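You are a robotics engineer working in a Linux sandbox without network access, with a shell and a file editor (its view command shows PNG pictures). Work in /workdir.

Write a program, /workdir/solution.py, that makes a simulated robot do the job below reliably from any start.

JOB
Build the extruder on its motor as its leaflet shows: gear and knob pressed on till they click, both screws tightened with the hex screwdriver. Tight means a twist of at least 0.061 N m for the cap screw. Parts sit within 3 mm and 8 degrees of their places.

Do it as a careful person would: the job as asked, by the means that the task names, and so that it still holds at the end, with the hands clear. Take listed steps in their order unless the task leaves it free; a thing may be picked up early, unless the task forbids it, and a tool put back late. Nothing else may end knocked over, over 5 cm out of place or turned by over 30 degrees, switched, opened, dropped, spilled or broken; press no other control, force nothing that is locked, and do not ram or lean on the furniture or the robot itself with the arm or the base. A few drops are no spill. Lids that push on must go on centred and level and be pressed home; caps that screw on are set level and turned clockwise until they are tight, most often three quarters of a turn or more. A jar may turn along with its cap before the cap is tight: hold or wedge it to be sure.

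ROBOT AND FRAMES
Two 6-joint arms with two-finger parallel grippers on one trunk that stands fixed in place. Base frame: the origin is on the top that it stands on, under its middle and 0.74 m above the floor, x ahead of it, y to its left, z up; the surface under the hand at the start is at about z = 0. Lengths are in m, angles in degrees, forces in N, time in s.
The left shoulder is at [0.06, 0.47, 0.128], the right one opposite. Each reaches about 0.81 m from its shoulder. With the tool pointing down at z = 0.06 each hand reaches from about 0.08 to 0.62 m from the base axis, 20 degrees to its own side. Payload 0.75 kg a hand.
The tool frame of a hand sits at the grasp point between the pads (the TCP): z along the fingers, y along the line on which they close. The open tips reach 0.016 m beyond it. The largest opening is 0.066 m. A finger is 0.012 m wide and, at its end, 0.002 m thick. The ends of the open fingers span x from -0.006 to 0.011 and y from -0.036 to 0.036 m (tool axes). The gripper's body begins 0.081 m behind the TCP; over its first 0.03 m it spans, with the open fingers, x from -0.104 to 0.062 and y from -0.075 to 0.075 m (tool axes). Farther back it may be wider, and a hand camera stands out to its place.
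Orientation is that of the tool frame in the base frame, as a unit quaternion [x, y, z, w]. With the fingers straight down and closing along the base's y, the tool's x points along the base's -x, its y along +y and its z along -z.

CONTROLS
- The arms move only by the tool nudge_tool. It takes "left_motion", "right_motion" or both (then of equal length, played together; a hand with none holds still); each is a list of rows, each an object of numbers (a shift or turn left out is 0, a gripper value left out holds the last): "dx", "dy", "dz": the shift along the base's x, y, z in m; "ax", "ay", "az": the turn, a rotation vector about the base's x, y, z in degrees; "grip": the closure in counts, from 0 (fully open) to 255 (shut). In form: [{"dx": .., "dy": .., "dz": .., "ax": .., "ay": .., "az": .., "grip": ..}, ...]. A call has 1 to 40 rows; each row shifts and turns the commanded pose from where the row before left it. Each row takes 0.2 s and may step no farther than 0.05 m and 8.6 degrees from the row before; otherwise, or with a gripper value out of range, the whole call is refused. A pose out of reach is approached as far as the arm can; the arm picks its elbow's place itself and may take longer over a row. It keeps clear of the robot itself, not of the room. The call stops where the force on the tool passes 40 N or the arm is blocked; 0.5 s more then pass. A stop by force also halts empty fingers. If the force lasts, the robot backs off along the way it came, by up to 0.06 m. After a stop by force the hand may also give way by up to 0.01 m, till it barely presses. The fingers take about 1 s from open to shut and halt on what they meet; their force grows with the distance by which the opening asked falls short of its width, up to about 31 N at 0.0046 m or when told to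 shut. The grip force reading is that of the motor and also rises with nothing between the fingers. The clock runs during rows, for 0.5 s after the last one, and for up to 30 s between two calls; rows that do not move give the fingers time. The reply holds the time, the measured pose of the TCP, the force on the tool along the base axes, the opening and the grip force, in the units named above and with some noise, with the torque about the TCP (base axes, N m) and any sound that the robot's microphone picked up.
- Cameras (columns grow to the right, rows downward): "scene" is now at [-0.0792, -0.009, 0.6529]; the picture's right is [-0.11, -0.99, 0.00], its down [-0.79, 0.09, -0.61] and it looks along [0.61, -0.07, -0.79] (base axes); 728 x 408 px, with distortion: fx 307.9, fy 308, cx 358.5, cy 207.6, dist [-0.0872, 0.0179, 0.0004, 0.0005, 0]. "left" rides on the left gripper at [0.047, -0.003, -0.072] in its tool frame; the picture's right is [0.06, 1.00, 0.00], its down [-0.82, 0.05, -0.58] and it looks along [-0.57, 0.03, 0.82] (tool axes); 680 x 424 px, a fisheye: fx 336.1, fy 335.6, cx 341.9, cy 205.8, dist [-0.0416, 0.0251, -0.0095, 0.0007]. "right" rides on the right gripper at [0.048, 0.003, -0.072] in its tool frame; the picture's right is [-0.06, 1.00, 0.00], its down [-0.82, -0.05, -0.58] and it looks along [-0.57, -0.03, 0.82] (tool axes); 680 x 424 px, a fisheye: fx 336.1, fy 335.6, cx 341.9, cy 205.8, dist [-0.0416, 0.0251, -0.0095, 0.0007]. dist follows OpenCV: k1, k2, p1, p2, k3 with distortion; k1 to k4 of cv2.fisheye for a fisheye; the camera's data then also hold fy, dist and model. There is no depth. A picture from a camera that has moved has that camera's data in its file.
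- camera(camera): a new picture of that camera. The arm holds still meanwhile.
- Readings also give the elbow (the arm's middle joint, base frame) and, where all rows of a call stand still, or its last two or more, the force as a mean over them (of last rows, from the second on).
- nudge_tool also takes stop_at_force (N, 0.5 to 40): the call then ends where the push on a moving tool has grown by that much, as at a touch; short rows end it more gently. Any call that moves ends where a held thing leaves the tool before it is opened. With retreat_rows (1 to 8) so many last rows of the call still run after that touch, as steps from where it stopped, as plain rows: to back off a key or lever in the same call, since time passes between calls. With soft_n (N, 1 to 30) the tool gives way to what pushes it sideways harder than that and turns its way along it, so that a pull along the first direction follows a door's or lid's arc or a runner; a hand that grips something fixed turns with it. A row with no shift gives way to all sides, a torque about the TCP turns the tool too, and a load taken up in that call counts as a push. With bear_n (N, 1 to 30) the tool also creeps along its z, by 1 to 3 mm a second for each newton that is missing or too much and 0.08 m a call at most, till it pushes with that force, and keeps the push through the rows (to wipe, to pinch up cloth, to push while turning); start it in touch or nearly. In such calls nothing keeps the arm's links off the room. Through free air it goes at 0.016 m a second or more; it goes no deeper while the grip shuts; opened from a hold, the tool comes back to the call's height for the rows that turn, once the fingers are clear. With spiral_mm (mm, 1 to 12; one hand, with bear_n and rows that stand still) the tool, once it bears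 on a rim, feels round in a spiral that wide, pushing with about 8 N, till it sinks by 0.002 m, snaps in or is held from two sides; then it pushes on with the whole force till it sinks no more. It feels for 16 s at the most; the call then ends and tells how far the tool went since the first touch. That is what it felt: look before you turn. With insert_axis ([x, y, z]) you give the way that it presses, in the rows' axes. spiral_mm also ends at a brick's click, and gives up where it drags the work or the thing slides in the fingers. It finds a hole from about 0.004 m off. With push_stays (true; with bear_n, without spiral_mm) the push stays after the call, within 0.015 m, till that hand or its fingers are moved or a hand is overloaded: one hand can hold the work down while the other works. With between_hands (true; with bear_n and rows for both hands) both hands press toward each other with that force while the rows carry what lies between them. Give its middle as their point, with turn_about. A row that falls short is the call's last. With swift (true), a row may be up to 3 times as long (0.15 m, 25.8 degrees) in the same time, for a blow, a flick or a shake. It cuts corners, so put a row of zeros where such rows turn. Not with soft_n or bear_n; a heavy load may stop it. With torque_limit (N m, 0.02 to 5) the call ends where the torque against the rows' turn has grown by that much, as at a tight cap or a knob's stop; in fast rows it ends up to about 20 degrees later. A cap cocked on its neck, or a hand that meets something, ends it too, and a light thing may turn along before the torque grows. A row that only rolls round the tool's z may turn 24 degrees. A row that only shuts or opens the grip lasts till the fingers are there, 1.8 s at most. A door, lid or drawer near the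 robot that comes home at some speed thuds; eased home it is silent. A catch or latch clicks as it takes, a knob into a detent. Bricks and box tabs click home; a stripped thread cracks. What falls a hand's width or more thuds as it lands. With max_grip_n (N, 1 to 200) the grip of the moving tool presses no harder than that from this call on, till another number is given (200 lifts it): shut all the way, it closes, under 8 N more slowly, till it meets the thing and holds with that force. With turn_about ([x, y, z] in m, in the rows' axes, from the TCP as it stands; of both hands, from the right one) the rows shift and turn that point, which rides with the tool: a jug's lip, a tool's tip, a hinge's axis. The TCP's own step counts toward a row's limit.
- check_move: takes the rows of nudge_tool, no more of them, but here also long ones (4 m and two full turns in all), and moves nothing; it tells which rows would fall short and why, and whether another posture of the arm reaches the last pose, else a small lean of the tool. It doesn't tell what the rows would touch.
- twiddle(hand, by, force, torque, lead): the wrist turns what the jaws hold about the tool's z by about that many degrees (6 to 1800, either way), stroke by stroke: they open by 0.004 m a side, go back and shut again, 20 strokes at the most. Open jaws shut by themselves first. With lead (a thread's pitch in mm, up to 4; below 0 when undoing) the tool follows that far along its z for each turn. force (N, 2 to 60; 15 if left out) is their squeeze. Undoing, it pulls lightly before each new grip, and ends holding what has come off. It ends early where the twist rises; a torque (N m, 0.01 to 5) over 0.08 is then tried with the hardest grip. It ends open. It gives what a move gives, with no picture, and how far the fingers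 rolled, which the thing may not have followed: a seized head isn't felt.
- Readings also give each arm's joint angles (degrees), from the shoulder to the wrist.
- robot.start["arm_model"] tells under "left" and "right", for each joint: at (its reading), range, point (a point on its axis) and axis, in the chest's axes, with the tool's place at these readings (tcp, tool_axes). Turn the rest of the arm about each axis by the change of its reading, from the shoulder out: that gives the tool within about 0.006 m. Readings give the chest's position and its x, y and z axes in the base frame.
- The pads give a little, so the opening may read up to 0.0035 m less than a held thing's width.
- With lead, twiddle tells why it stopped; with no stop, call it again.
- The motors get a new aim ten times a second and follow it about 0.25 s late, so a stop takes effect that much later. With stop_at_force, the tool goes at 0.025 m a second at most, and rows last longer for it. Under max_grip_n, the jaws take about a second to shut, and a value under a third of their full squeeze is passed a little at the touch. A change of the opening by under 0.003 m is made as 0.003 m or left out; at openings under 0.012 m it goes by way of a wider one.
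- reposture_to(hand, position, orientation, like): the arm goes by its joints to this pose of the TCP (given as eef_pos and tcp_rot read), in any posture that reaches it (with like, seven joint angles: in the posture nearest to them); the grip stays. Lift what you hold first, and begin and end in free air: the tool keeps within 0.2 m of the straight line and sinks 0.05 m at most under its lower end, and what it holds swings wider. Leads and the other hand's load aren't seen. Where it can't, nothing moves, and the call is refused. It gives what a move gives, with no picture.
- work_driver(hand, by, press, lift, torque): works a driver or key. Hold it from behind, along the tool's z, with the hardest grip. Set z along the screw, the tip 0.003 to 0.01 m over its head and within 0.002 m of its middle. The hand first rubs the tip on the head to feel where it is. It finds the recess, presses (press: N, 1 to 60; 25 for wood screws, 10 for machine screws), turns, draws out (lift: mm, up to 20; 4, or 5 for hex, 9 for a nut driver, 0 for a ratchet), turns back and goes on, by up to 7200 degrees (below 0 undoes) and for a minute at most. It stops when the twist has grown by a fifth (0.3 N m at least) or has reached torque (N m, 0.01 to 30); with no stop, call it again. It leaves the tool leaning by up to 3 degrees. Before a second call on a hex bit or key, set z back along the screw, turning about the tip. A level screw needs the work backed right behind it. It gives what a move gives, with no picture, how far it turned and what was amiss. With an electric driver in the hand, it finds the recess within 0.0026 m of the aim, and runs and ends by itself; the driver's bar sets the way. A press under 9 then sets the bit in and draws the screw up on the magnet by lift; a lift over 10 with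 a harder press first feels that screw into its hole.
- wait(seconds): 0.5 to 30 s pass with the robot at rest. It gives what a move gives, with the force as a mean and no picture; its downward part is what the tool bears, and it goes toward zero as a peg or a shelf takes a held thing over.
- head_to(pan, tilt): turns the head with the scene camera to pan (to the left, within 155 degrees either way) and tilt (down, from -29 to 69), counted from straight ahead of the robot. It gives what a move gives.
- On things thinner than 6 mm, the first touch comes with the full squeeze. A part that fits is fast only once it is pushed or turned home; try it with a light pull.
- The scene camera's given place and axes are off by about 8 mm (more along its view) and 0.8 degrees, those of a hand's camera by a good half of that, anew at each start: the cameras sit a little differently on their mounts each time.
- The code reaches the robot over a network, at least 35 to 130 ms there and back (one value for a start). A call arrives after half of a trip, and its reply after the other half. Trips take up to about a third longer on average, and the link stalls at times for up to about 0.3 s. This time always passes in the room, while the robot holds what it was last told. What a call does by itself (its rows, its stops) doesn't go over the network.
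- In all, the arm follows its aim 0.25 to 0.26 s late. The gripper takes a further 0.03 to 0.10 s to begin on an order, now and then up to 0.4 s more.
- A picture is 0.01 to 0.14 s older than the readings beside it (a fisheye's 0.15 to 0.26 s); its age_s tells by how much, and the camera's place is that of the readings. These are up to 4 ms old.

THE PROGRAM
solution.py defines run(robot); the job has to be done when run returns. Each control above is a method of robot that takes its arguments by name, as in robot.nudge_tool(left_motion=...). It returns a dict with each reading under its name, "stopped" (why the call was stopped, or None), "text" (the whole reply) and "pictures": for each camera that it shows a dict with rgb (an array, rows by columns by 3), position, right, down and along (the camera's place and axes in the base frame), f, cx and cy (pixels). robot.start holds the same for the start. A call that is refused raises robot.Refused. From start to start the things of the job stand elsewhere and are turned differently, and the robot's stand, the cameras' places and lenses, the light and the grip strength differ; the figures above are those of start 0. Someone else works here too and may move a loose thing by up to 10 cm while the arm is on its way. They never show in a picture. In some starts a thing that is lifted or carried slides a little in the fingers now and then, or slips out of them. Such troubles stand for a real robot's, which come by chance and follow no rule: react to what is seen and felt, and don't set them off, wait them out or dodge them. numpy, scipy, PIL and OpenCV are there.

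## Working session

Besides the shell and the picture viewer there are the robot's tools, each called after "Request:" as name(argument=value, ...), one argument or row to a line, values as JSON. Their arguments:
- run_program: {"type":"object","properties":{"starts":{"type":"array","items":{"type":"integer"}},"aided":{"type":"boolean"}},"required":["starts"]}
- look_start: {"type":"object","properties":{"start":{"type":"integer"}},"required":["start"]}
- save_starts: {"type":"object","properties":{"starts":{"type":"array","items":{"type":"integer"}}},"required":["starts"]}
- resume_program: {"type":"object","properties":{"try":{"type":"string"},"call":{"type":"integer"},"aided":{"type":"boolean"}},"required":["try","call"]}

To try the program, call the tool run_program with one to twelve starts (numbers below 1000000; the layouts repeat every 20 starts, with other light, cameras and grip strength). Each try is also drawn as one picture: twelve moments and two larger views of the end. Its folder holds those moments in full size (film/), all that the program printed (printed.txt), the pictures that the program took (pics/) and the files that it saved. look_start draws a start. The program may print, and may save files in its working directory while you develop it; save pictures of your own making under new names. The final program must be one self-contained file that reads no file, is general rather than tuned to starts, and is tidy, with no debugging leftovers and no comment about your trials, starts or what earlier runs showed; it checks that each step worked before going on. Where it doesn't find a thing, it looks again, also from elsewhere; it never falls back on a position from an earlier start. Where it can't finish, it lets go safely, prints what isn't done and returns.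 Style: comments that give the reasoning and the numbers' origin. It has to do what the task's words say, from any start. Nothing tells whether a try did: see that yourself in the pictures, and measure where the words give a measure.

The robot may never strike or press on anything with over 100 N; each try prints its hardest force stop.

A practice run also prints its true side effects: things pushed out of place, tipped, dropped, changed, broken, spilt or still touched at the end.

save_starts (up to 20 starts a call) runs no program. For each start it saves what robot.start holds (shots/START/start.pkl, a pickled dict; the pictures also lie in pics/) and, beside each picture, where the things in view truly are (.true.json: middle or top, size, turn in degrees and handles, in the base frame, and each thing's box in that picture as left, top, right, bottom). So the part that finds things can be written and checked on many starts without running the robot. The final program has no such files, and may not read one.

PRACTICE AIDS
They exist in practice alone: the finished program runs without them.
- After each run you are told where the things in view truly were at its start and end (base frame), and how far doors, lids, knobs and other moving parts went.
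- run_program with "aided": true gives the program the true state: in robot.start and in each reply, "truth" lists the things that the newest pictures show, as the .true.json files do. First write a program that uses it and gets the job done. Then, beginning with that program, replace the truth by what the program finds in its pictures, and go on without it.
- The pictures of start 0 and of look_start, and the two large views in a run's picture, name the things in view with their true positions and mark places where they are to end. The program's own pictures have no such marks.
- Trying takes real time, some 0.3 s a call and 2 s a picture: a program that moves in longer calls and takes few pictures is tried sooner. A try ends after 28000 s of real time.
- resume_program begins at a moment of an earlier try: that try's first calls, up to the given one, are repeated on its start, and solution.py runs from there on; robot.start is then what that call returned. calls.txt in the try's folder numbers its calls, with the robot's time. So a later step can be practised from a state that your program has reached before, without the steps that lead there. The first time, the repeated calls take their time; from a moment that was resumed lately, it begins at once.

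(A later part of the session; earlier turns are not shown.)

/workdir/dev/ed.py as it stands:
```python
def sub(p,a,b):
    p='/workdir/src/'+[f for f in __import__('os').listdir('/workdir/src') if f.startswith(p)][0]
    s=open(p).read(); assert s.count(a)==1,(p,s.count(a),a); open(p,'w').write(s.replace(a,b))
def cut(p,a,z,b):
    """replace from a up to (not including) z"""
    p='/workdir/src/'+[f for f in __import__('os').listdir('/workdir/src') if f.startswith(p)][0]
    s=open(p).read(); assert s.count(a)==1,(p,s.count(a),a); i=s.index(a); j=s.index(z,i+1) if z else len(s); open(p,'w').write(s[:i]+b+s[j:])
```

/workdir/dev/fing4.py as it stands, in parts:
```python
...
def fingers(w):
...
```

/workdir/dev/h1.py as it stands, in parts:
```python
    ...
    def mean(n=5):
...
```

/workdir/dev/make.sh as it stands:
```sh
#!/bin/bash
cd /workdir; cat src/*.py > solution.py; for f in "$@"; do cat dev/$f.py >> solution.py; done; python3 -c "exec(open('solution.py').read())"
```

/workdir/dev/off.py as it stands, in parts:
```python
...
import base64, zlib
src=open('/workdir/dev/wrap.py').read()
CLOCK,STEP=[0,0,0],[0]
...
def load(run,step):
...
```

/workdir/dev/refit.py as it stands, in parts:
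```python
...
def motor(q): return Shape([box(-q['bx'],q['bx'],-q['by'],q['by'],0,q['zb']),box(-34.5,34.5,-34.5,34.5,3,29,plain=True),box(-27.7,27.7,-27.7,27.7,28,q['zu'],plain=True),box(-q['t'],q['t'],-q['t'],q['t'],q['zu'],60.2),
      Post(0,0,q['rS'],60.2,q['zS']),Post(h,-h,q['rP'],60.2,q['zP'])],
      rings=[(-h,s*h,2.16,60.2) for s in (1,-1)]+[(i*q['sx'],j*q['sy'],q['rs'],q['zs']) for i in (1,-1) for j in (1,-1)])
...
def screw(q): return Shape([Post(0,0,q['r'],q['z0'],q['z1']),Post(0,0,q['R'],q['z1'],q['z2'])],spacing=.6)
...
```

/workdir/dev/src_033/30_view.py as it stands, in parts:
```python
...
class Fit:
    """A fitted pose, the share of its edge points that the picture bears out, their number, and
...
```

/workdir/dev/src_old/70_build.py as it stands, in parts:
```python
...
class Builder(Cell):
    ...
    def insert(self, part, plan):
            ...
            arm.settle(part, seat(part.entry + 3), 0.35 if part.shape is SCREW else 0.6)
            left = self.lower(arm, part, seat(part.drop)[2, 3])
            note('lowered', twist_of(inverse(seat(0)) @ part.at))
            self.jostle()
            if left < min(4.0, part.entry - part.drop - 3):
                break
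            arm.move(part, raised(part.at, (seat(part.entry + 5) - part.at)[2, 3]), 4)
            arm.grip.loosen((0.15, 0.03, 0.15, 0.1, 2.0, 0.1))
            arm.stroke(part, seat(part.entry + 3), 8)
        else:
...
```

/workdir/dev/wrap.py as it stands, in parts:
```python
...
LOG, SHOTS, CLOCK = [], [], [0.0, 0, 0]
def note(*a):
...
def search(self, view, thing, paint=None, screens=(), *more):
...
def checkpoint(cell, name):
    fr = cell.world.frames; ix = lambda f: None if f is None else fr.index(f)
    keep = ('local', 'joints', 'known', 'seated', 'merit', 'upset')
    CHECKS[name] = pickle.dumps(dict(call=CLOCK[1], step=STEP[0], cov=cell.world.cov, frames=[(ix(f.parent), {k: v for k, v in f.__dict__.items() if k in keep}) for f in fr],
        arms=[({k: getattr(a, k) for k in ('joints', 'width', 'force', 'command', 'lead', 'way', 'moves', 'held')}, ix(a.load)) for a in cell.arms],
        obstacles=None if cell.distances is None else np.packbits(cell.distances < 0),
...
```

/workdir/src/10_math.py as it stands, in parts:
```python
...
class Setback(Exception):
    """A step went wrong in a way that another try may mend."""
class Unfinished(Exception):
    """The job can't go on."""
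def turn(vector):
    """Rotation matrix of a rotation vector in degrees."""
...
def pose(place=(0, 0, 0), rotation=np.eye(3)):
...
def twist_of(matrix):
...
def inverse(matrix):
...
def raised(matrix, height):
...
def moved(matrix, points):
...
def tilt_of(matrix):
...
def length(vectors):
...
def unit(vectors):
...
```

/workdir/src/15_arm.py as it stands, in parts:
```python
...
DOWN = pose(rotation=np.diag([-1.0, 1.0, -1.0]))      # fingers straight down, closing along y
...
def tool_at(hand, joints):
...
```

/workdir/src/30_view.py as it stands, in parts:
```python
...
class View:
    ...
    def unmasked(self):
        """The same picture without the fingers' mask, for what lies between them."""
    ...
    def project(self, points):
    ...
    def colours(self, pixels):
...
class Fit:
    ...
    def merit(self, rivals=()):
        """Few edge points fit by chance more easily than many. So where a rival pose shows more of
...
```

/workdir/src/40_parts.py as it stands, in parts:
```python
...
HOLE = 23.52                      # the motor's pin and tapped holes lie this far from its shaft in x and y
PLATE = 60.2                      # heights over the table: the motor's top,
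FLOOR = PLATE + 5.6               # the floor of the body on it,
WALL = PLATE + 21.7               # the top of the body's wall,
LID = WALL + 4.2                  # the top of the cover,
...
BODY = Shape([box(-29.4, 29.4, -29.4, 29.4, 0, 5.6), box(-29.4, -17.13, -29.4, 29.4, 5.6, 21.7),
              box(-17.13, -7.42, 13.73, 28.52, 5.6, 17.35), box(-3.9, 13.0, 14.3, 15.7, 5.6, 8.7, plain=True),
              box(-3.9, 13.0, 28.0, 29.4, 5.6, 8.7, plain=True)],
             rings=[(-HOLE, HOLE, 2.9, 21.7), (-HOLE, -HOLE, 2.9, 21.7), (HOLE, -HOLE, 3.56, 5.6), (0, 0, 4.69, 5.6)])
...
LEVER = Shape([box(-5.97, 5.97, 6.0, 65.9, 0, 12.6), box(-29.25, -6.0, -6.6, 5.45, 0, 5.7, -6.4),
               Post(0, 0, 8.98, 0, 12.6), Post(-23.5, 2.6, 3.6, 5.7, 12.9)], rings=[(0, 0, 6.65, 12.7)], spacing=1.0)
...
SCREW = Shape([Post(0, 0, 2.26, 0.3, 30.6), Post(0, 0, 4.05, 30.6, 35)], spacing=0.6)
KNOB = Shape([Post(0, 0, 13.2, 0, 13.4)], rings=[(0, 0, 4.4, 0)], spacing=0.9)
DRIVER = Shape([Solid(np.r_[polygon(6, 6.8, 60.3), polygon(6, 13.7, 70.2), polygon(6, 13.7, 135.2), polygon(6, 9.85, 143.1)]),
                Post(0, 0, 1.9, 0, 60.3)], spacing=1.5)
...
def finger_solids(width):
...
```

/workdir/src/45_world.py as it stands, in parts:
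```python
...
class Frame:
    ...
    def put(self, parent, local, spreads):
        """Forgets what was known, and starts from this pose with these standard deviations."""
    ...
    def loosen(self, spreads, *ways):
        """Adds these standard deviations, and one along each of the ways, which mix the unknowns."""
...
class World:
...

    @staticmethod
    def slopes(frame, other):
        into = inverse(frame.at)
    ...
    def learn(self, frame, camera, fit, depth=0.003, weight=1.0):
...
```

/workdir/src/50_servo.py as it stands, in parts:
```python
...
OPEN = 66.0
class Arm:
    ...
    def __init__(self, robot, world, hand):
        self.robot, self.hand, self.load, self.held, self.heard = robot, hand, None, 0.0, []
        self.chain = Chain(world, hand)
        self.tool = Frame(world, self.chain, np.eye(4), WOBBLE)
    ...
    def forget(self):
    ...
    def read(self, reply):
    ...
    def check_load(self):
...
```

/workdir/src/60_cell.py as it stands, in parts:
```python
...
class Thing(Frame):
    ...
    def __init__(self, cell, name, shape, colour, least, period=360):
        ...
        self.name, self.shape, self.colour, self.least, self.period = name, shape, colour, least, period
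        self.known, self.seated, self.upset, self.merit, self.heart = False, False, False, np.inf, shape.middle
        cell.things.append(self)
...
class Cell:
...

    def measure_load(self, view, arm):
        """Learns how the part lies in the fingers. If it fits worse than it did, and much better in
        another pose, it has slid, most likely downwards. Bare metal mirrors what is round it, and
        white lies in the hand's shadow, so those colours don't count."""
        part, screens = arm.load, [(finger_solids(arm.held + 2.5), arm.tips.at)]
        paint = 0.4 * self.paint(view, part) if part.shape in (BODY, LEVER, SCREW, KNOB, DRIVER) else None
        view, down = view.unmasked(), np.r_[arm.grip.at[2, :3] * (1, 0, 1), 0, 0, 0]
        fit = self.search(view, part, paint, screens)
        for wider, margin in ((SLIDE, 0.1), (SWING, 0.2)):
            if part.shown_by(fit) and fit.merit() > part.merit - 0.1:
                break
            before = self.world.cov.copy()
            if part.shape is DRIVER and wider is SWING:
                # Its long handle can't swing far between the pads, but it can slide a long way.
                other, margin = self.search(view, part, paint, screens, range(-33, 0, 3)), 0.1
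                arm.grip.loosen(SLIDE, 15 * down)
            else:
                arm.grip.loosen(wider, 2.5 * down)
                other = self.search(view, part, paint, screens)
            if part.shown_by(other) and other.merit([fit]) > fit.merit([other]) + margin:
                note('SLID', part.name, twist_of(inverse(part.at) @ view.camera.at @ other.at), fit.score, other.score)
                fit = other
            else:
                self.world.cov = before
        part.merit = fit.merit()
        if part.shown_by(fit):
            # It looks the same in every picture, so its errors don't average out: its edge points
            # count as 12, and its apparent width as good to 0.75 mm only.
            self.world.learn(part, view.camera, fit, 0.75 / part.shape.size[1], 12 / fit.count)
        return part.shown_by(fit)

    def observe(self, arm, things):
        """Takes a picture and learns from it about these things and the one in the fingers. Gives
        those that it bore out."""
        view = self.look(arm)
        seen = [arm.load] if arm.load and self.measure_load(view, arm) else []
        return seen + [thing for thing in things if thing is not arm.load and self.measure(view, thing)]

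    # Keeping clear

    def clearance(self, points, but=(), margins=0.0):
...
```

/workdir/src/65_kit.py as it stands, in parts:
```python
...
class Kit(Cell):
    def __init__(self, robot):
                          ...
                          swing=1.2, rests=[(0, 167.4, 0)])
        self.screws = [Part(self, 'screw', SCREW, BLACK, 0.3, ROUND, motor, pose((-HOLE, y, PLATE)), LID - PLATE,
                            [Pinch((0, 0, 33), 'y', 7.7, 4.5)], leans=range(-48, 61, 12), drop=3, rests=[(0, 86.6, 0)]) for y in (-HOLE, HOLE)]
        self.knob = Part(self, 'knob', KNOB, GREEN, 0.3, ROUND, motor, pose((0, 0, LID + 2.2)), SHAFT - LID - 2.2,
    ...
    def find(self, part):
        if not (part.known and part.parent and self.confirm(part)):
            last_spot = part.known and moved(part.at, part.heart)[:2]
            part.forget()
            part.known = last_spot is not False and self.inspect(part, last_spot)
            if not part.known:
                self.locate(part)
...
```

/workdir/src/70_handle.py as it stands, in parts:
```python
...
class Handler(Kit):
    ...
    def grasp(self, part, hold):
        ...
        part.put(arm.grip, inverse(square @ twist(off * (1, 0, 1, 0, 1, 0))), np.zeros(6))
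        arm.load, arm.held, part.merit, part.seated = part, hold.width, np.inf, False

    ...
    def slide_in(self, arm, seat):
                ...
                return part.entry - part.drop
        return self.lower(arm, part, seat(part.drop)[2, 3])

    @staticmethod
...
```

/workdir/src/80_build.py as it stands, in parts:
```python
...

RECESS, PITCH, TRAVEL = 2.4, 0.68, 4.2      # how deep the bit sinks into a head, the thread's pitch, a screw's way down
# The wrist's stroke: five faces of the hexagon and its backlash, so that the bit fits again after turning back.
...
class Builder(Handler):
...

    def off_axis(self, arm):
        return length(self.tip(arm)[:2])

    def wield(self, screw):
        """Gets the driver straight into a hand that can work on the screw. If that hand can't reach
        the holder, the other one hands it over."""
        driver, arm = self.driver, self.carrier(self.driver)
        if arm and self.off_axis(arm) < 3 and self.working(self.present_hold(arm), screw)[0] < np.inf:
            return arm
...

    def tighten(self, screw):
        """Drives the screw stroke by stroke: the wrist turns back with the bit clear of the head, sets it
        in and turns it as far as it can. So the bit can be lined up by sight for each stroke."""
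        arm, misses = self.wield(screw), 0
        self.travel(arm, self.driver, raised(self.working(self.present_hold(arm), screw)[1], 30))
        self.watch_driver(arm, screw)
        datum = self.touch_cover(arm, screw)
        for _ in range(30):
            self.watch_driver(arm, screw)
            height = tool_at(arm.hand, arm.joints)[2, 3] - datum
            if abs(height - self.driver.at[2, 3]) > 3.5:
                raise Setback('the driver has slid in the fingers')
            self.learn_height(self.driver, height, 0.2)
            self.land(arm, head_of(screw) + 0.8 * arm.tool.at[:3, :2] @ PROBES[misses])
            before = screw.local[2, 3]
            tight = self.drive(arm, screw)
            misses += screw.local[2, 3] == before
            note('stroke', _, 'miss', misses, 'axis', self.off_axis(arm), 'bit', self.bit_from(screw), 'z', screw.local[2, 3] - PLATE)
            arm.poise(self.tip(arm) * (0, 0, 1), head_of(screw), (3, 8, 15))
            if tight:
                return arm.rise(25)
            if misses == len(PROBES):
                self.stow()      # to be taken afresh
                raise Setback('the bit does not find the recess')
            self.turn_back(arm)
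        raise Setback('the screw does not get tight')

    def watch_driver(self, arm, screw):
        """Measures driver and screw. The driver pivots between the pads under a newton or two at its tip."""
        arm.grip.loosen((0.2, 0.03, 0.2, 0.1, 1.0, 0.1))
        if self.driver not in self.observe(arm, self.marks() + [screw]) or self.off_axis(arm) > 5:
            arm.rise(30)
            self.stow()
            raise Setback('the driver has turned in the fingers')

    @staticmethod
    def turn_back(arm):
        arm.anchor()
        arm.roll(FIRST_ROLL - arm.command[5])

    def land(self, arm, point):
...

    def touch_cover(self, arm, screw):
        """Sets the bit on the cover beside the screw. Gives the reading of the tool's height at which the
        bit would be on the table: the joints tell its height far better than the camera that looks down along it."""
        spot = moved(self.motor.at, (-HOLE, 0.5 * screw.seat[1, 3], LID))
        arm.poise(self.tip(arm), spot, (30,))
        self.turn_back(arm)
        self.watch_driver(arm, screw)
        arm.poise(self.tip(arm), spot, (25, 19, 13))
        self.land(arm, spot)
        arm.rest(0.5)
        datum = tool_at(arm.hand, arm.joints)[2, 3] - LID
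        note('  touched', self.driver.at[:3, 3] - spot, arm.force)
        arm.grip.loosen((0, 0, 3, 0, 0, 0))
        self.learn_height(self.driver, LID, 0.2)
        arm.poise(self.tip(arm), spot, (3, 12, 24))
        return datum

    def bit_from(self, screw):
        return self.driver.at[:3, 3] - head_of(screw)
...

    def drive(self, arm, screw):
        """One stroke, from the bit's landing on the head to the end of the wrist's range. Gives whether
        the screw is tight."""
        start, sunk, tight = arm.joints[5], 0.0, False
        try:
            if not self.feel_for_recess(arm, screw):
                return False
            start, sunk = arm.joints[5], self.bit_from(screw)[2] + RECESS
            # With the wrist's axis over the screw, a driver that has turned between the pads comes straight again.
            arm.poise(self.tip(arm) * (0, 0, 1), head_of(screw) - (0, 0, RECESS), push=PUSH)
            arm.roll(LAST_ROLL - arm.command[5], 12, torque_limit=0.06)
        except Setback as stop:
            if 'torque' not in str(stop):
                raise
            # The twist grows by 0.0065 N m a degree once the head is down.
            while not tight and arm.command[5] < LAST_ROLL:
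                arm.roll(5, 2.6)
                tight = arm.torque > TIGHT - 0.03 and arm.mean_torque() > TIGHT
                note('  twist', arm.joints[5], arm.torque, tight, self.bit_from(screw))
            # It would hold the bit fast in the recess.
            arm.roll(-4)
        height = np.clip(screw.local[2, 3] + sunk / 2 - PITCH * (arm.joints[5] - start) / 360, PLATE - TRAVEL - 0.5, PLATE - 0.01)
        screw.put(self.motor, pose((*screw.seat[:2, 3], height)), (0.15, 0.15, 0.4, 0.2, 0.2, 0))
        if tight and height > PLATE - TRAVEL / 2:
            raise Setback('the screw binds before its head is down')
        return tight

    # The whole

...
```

```bash
cd /workdir/dev; python3 - <<'E'
from ed import *
sub('60',"self.known, self.seated, self.upset, self.merit, self.heart = False, False, False, np.inf, shape.middle","self.known, self.seated, self.upset, self.heart = False, False, False, shape.middle")
cut('60','    def measure_load(self, view, arm):','    # Keeping clear','''    def measure_load(self, view, arm):
        """Learns how the part lies in the fingers. If it fits worse than it did, and much better in
        another pose, it has slid, most likely downwards. Bare metal mirrors what is round it, and
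        white lies in the hand's shadow, so those colours don't count."""
        part, screens = arm.load, [(finger_solids(arm.held + 2.5), arm.tips.at)]
        paint = 0.4 * self.paint(view, part) if part.shape in (BODY, LEVER, SCREW, KNOB, DRIVER) else None
        view, down = view.unmasked(), np.r_[arm.grip.at[2, :3] * (1, 0, 1), 0, 0, 0]
        fit = self.search(view, part, paint, screens)
        for wider, margin in ((SLIDE, 0.1), (SWING, 0.2)):
            if part.shown_by(fit) and arm.last_fit and fit.merit() > arm.last_fit.merit() - 0.1:
                break
            before = self.world.cov.copy()
            if part.shape is DRIVER and wider is SWING:
                # Its long handle can't swing far between the pads, but it can slide a long way.
                other, margin = self.search(view, part, paint, screens, range(-33, 0, 3)), 0.1
                arm.grip.loosen(SLIDE, 15 * down)
            else:
                arm.grip.loosen(wider, 2.5 * down)
                other = self.search(view, part, paint, screens)
            if part.shown_by(other) and other.merit([fit]) > fit.merit([other]) + margin:
                note('SLID', part.name, twist_of(inverse(part.at) @ view.camera.at @ other.at), fit.score, other.score)
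                fit = other
            else:
                self.world.cov = before
        if not part.shown_by(fit):
            return False
        if part.shape is DRIVER and arm.last_fit:
            # From one picture to the next, its shift along its length is good to 0.2 mm.
            slide = (inverse(arm.last_fit.at) @ fit.at)[2, 3]
            if abs(slide) > 0.6:
                note('SLIDE', slide)
                part.local, arm.slid = part.local @ pose((0, 0, slide)), arm.slid + slide
        # It looks the same in every picture, so its errors don't average out: its edge points
        # count as 12, and its apparent width as good to 0.75 mm only.
        self.world.learn(part, view.camera, fit, 0.75 / part.shape.size[1], 12 / fit.count)
        arm.last_fit = fit
        return True

    def observe(self, arm, things, view=None):
        """Learns from a picture, as a rule a new one, about these things and the one in the fingers.
        Gives those that it bore out."""
        view = view or self.look(arm)
        seen = [arm.load] if arm.load and self.measure_load(view, arm) else []
        return seen + [thing for thing in things if thing is not arm.load and self.measure(view, thing)]

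''')
sub('50',"        self.robot, self.hand, self.load, self.held, self.heard = robot, hand, None, 0.0, []\n",
"""        self.robot, self.hand, self.heard = robot, hand, []
        # What it holds, how wide that is, how it last fitted a picture, and how far it has slid along its z.
        self.load, self.held, self.last_fit, self.slid = None, 0.0, None, 0.0
""")
sub('70',"arm.load, arm.held, part.merit, part.seated = part, hold.width, np.inf, False","arm.load, arm.held, arm.last_fit, part.seated = part, hold.width, None, False")
sub('65',"""            last_spot = part.known and moved(part.at, part.heart)[:2]
            part.forget()
""","""            last_spot = part.known and moved(part.at, part.heart)[:2]
            part.upset = part.upset or bool(part.parent)
            part.forget()
""")
sub('65',"""motor, pose((-HOLE, y, PLATE)), LID - PLATE,
                            [Pinch((0, 0, 33), 'y', 7.7, 4.5)], leans=range(-48, 61, 12), drop=3,""","""motor, pose((-HOLE, y, THREAD)), LID - THREAD,
                            [Pinch((0, 0, 33), 'y', 7.7, 4.5)], leans=range(-48, 61, 12), drop=3.7,""")
sub('40',"""FLOOR = PLATE + 5.6               # the floor of the body on it,
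""","""THREAD = PLATE - 0.7              # the tip of a screw that stands loose in it,
FLOOR = PLATE + 5.6               # the floor of the body,
""")
sub('70','''        return self.lower(arm, part, seat(part.drop)[2, 3])
''','''        left = self.lower(arm, part, seat(part.drop)[2, 3])
        if part is self.driver and left < 4:
            # If it has missed its hole, it has pivoted and gone down beside the holder.
            arm.grip.loosen(SLIDE)
            if not self.observe(arm, []) or length((part.at - seat(0))[:2, 3]) > 6:
                return part.entry - part.drop
        return left
''')
sub('80',"RECESS, PITCH, TRAVEL = 2.4, 0.68, 4.2 ","RECESS, PITCH, TRAVEL = 2.6, 0.68, 3.5 ")
cut('80','    def tighten(self, screw):','    @staticmethod\n    def turn_back','''    def tighten(self, screw):
        """Drives the screw stroke by stroke: the wrist turns back with the bit clear of the head, sets it
        in and turns it as far as it can. So the bit can be lined up by sight for each stroke."""
        arm, aim, misses = self.wield(screw), np.zeros(3), 0
        self.travel(arm, self.driver, raised(self.working(self.present_hold(arm), screw)[1], 30))
        self.watch_driver(arm, screw)
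        datum = self.touch_cover(arm, screw)
        for _ in range(40):
            arm.poise(self.tip(arm), head_of(screw), (15, 11, 8))
            view = self.watch_driver(arm, screw)
            if abs(self.reckoned(arm) - datum - self.driver.at[2, 3]) > 3.5:
                raise Setback('the driver is not at the height that it was felt to be')
            self.learn_height(self.driver, self.reckoned(arm) - datum, 0.2)
            self.sight_tip(view, arm, screw)
            # After a miss the next tries spread out evenly round the aim, like a sunflower's seeds.
            self.land(arm, head_of(screw) + aim + turn((0, 0, 137.5 * misses))[0] * 0.6 * np.sqrt(misses))
            found, tight = self.drive(arm, screw)
            misses, aim = (misses + 1, aim) if found is None else (0, aim + 0.4 * (found - aim) * (1, 1, 0))
            note('stroke', _, 'miss', misses, 'axis', self.off_axis(arm), 'aim', aim[:2], 'z', screw.local[2, 3] - THREAD)
            arm.poise(self.tip(arm) * (0, 0, 1), head_of(screw), (3, 8, 15))
            if tight:
                return arm.rise(25)
            if misses in (4, 8):
                datum = self.touch_cover(arm, screw)
            elif misses == 12:
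                self.stow()      # to be taken afresh
                raise Setback('the bit does not find the recess')
            else:
                self.turn_back(arm)
        raise Setback('the screw does not get tight')

    def watch_driver(self, arm, screw):
        """Measures driver and screw, and gives the picture. The driver pivots between the pads under
        a newton or two at its tip."""
        arm.grip.loosen((0.2, 0.03, 0.2, 0.1, 1.0, 0.1))
        view = self.look(arm)
        if self.driver not in self.observe(arm, self.marks() + [screw], view) or not self.held_well(arm, 5):
            arm.rise(30)
            self.stow()
            raise Setback('the driver has shifted too far in the fingers')
        return view

    def sight_tip(self, view, arm, screw):
        """The handle's edges tell little of how the driver has pivoted. Its bright tip does, where the
        dark head is right behind it: the tip's rim lies where the brightness falls most."""
        at = inverse(view.camera.at) @ self.driver.at
        sight, shifts = unit(inverse(at)[:3, 3]), np.arange(-3, 3.05, 0.1)
        out = unit(sight * (1, 1, 0))
        rim = np.array([turn((0, 0, angle)) @ out for angle in range(-50, 51, 25)])
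        inside, outside = (view.colours(view.project(moved(at, np.outer(shifts, out)[:, None] + radius * rim))).mean((1, 2)) for radius in (1.1, 2.7))
        best = np.argmax(inside - outside)
        astray = length(np.cross(moved(inverse(self.driver.at), head_of(screw)), sight))
        note('  tip', shifts[best], inside[best] / outside[best], 'astray', astray, 'hover', self.bit_from(screw)[2])
        if inside[best] > 1.4 * outside[best] and astray < 3.4:
            across = np.r_[unit(out - (out @ sight) * sight), 0, 0, 0] / 0.15
            arm.grip.loosen((0, 0, 0, 0, 1.0, 0))
            self.world.learn(self.driver, view.camera, Fit(at @ pose(shifts[best] * out), information=np.outer(across, across)), 0.0)

    @staticmethod
    def reckoned(arm):
        """The bit's height, but for a constant. The joints tell it far better than the camera, which
        looks down along the driver."""
        return tool_at(arm.hand, arm.joints)[2, 3] + arm.slid

''')
cut('80','    def touch_cover(self, arm, screw):','    def bit_from','''    def touch_cover(self, arm, screw):
        """Sets the bit on the cover beside the screw. Gives by how much its height is reckoned too high."""
        spot = moved(self.motor.at, (-HOLE, 0.5 * screw.seat[1, 3], LID))
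        arm.poise(self.tip(arm), spot, (30,))
        self.turn_back(arm)
        self.watch_driver(arm, screw)
        arm.poise(self.tip(arm), spot, (25, 19, 13))
        self.land(arm, spot)
        arm.rest(0.5)
        datum = self.reckoned(arm) - LID
        note('  touched', self.driver.at[:3, 3] - spot, arm.force)
        arm.grip.loosen((0, 0, 3, 0, 0, 0))
        self.learn_height(self.driver, LID, 0.2)
        arm.poise(self.tip(arm), spot, (3, 12, 24))
        return datum

''')
cut('80','    def drive(self, arm, screw):','    # The whole','''    def drive(self, arm, screw):
        """One stroke, from the bit's landing on the head to the end of the wrist's range. Gives where
        the bit dropped in, or None if it didn't, and whether the screw is tight."""
        start, found, tight = arm.joints[5], np.array([0, 0, -RECESS]), False
        try:
            if not self.feel_for_recess(arm, screw):
                return None, False
            start, found = arm.joints[5], self.bit_from(screw)
            # With the wrist's axis over the screw, a driver that has turned between the pads comes straight again.
            arm.poise(self.tip(arm) * (0, 0, 1), head_of(screw) - (0, 0, RECESS), push=PUSH)
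            arm.roll(LAST_ROLL - arm.command[5], 12, torque_limit=0.06)
        except Setback as stop:
            if 'torque' not in str(stop):
                raise
            # The twist grows by 0.0065 N m a degree once the head is down.
            while not tight and arm.command[5] < LAST_ROLL:
                arm.roll(5, 2.6)
                tight = arm.torque > TIGHT - 0.03 and arm.mean_torque() > TIGHT
                note('  twist', arm.joints[5], arm.torque, tight, self.bit_from(screw))
            # It would hold the bit fast in the recess.
            arm.roll(-4)
        sunk = THREAD - screw.local[2, 3] - (found[2] + RECESS) / 2 + PITCH * (arm.joints[5] - start) / 360
        screw.put(self.motor, raised(screw.seat, -np.clip(sunk, 0, TRAVEL + 0.5)), (0.15, 0.15, 0.4, 0.2, 0.2, 0))
        if tight and sunk < TRAVEL / 2:
            raise Setback('the screw binds before its head is down')
        return found, tight

''')
sub('80','''    def off_axis(self, arm):
        return length(self.tip(arm)[:2])
''','''    def off_axis(self, arm):
        return length(self.tip(arm)[:2])

    def held_well(self, arm, within):
        """Whether the tip is so near the wrist's axis, and 12 mm of the pads are still on the handle's flats."""
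        return self.off_axis(arm) < within and (inverse(self.driver.at) @ arm.tips.at)[2, 3] < 123
''')
sub('80',"if arm and self.off_axis(arm) < 3 and","if arm and self.held_well(arm, 3) and")
import re
p='/workdir/dev/wrap.py'; s=open(p).read()
s=s.replace("'seated', 'merit', 'upset')","'seated', 'upset')").replace("'moves', 'held')","'moves', 'held', 'slid')")
open(p,'w').write(s)
E
grep -n "PROBES\|\.merit\b[^(]" ../src/*.py; ./make.sh wrap
```

```text
../src/70_handle.py:14:PROBES = ((0, 0), (0, 0), (0.8, 0), (-0.8, 0), (0, 0), (0, 0.7), (0, -0.7), (1.5, 0), (-1.5, 0), (0, 0))
../src/70_handle.py:236:        for count, probe in enumerate(PROBES):
```

```bash
cd /workdir; for f in $(grep -l "slipped out\|left the tool\|leaves\|thud" runs/0[23]*/log.txt); do echo "== $f"; grep -B3 -m2 "slipped out" $f | sed 's/  */ /g' | cut -c1-170; done 2>/dev/null | grep -v "see " | head -70
```

```text
== runs/020_start0/log.txt
== runs/020_start3/log.txt
[172 t277 p32] took lever [0. 0.31 0.25 0.22 0.14 0.39] width 16.90
[174 t279 p32] SETBACK put in the lever the lever slipped out of the fingers
== runs/020_start5/log.txt
[572 t889 p94] ! nudge_tool stopped in row 8 (left hand): the held thing left the tool; the commanded pose is now the measured one | stopped in row 8 (left hand): the hel
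[573 t891 p94] SETBACK put in the cover the cover slipped out of the fingers
== runs/020_start6/log.txt
== runs/033_start22/log.txt
[185 t312 p34] took lever [ 0.51 -1.34 -0.08 0.11 0.03 -0.6 ] width 17.00
[186 t314 p34] ! nudge_tool stopped in row 4 (right hand): the held thing left the tool; the commanded pose is now the measured one | stopped in row 4 (right hand): the h
[187 t315 p34] SETBACK put in the lever the lever slipped out of the fingers
== runs/033_start30/log.txt
[297 t474 p60] held [ 0.07 0.12 -3.45 -0.01 -0.98 -0. ] 15.80
[298 t477 p60] ! nudge_tool stopped in row 5 (right hand): the held thing left the tool; the commanded pose is now the measured one | stopped in row 5 (right hand): the h
[299 t478 p60] SETBACK put in the gear the gear slipped out of the fingers
== runs/035_start22/log.txt
[185 t306 p36] held [-0.27 -0.2 -2.76 0.04 -0.16 1.11] 17.00
[186 t311 p36] ! nudge_tool stopped in row 6 (right hand): the held thing left the tool; the commanded pose is now the measured one | stopped in row 6 (right hand): the h
[187 t313 p36] SETBACK put in the lever the lever slipped out of the fingers
```

```bash
cd /workdir/dev; cat > slip.py <<'E'

# ---- injected slips ----
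KINDS = ['body', 'bush', 'lever', 'spring', 'gear', 'bearing', 'cover', 'screw', 'driver', 'knob']
PENDING, COUNT = [], 3
_init, _follow, _attempt = Builder.__init__, Arm.follow, Builder.attempt
def init(self, robot):
    _init(self, robot)
    rng = np.random.default_rng(int(1e4 * sum(np.abs(robot.start['left_eef_pos']))) + int(1e4 * robot.start['right_eef_pos'][0]))
    PENDING[:] = [str(k) for k in rng.choice(KINDS, COUNT, replace=False, p=np.array([1, 1.2, 0.8, 1.2, 1.2, 1, 1, 1.2, 1, 1.2]) / 10.8)]; print('slips:', PENDING)
def follow(self, goals):
    if self.load and self.load.name in PENDING and sys._getframe(1).f_code.co_name == 'travel' and len(goals) > 6:
        PENDING.remove(self.load.name); _follow(self, goals[:min(int(np.random.default_rng(CLOCK[1]).integers(2, 8)), len(goals) // 2)])
        note('INJECT', self.load.name, self.load.at[:3, 3], 'hand tilt', tilt_of(self.tips.at @ DOWN))
        self.open_to(min(OPEN, self.held + 8)); self.rest(0.5); self.width = 0; self.check_load()
    _follow(self, goals)
def attempt(self, name, step):
    def timed():
        if CLOCK[0] > 3000 and name not in ('let go', 'park'): raise Unfinished('time')
        return step()
    return _attempt(self, name, timed)
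Builder.__init__, Arm.follow, Builder.attempt = init, follow, attempt
E
./make.sh wrap slip
```

```text
(no output)
```

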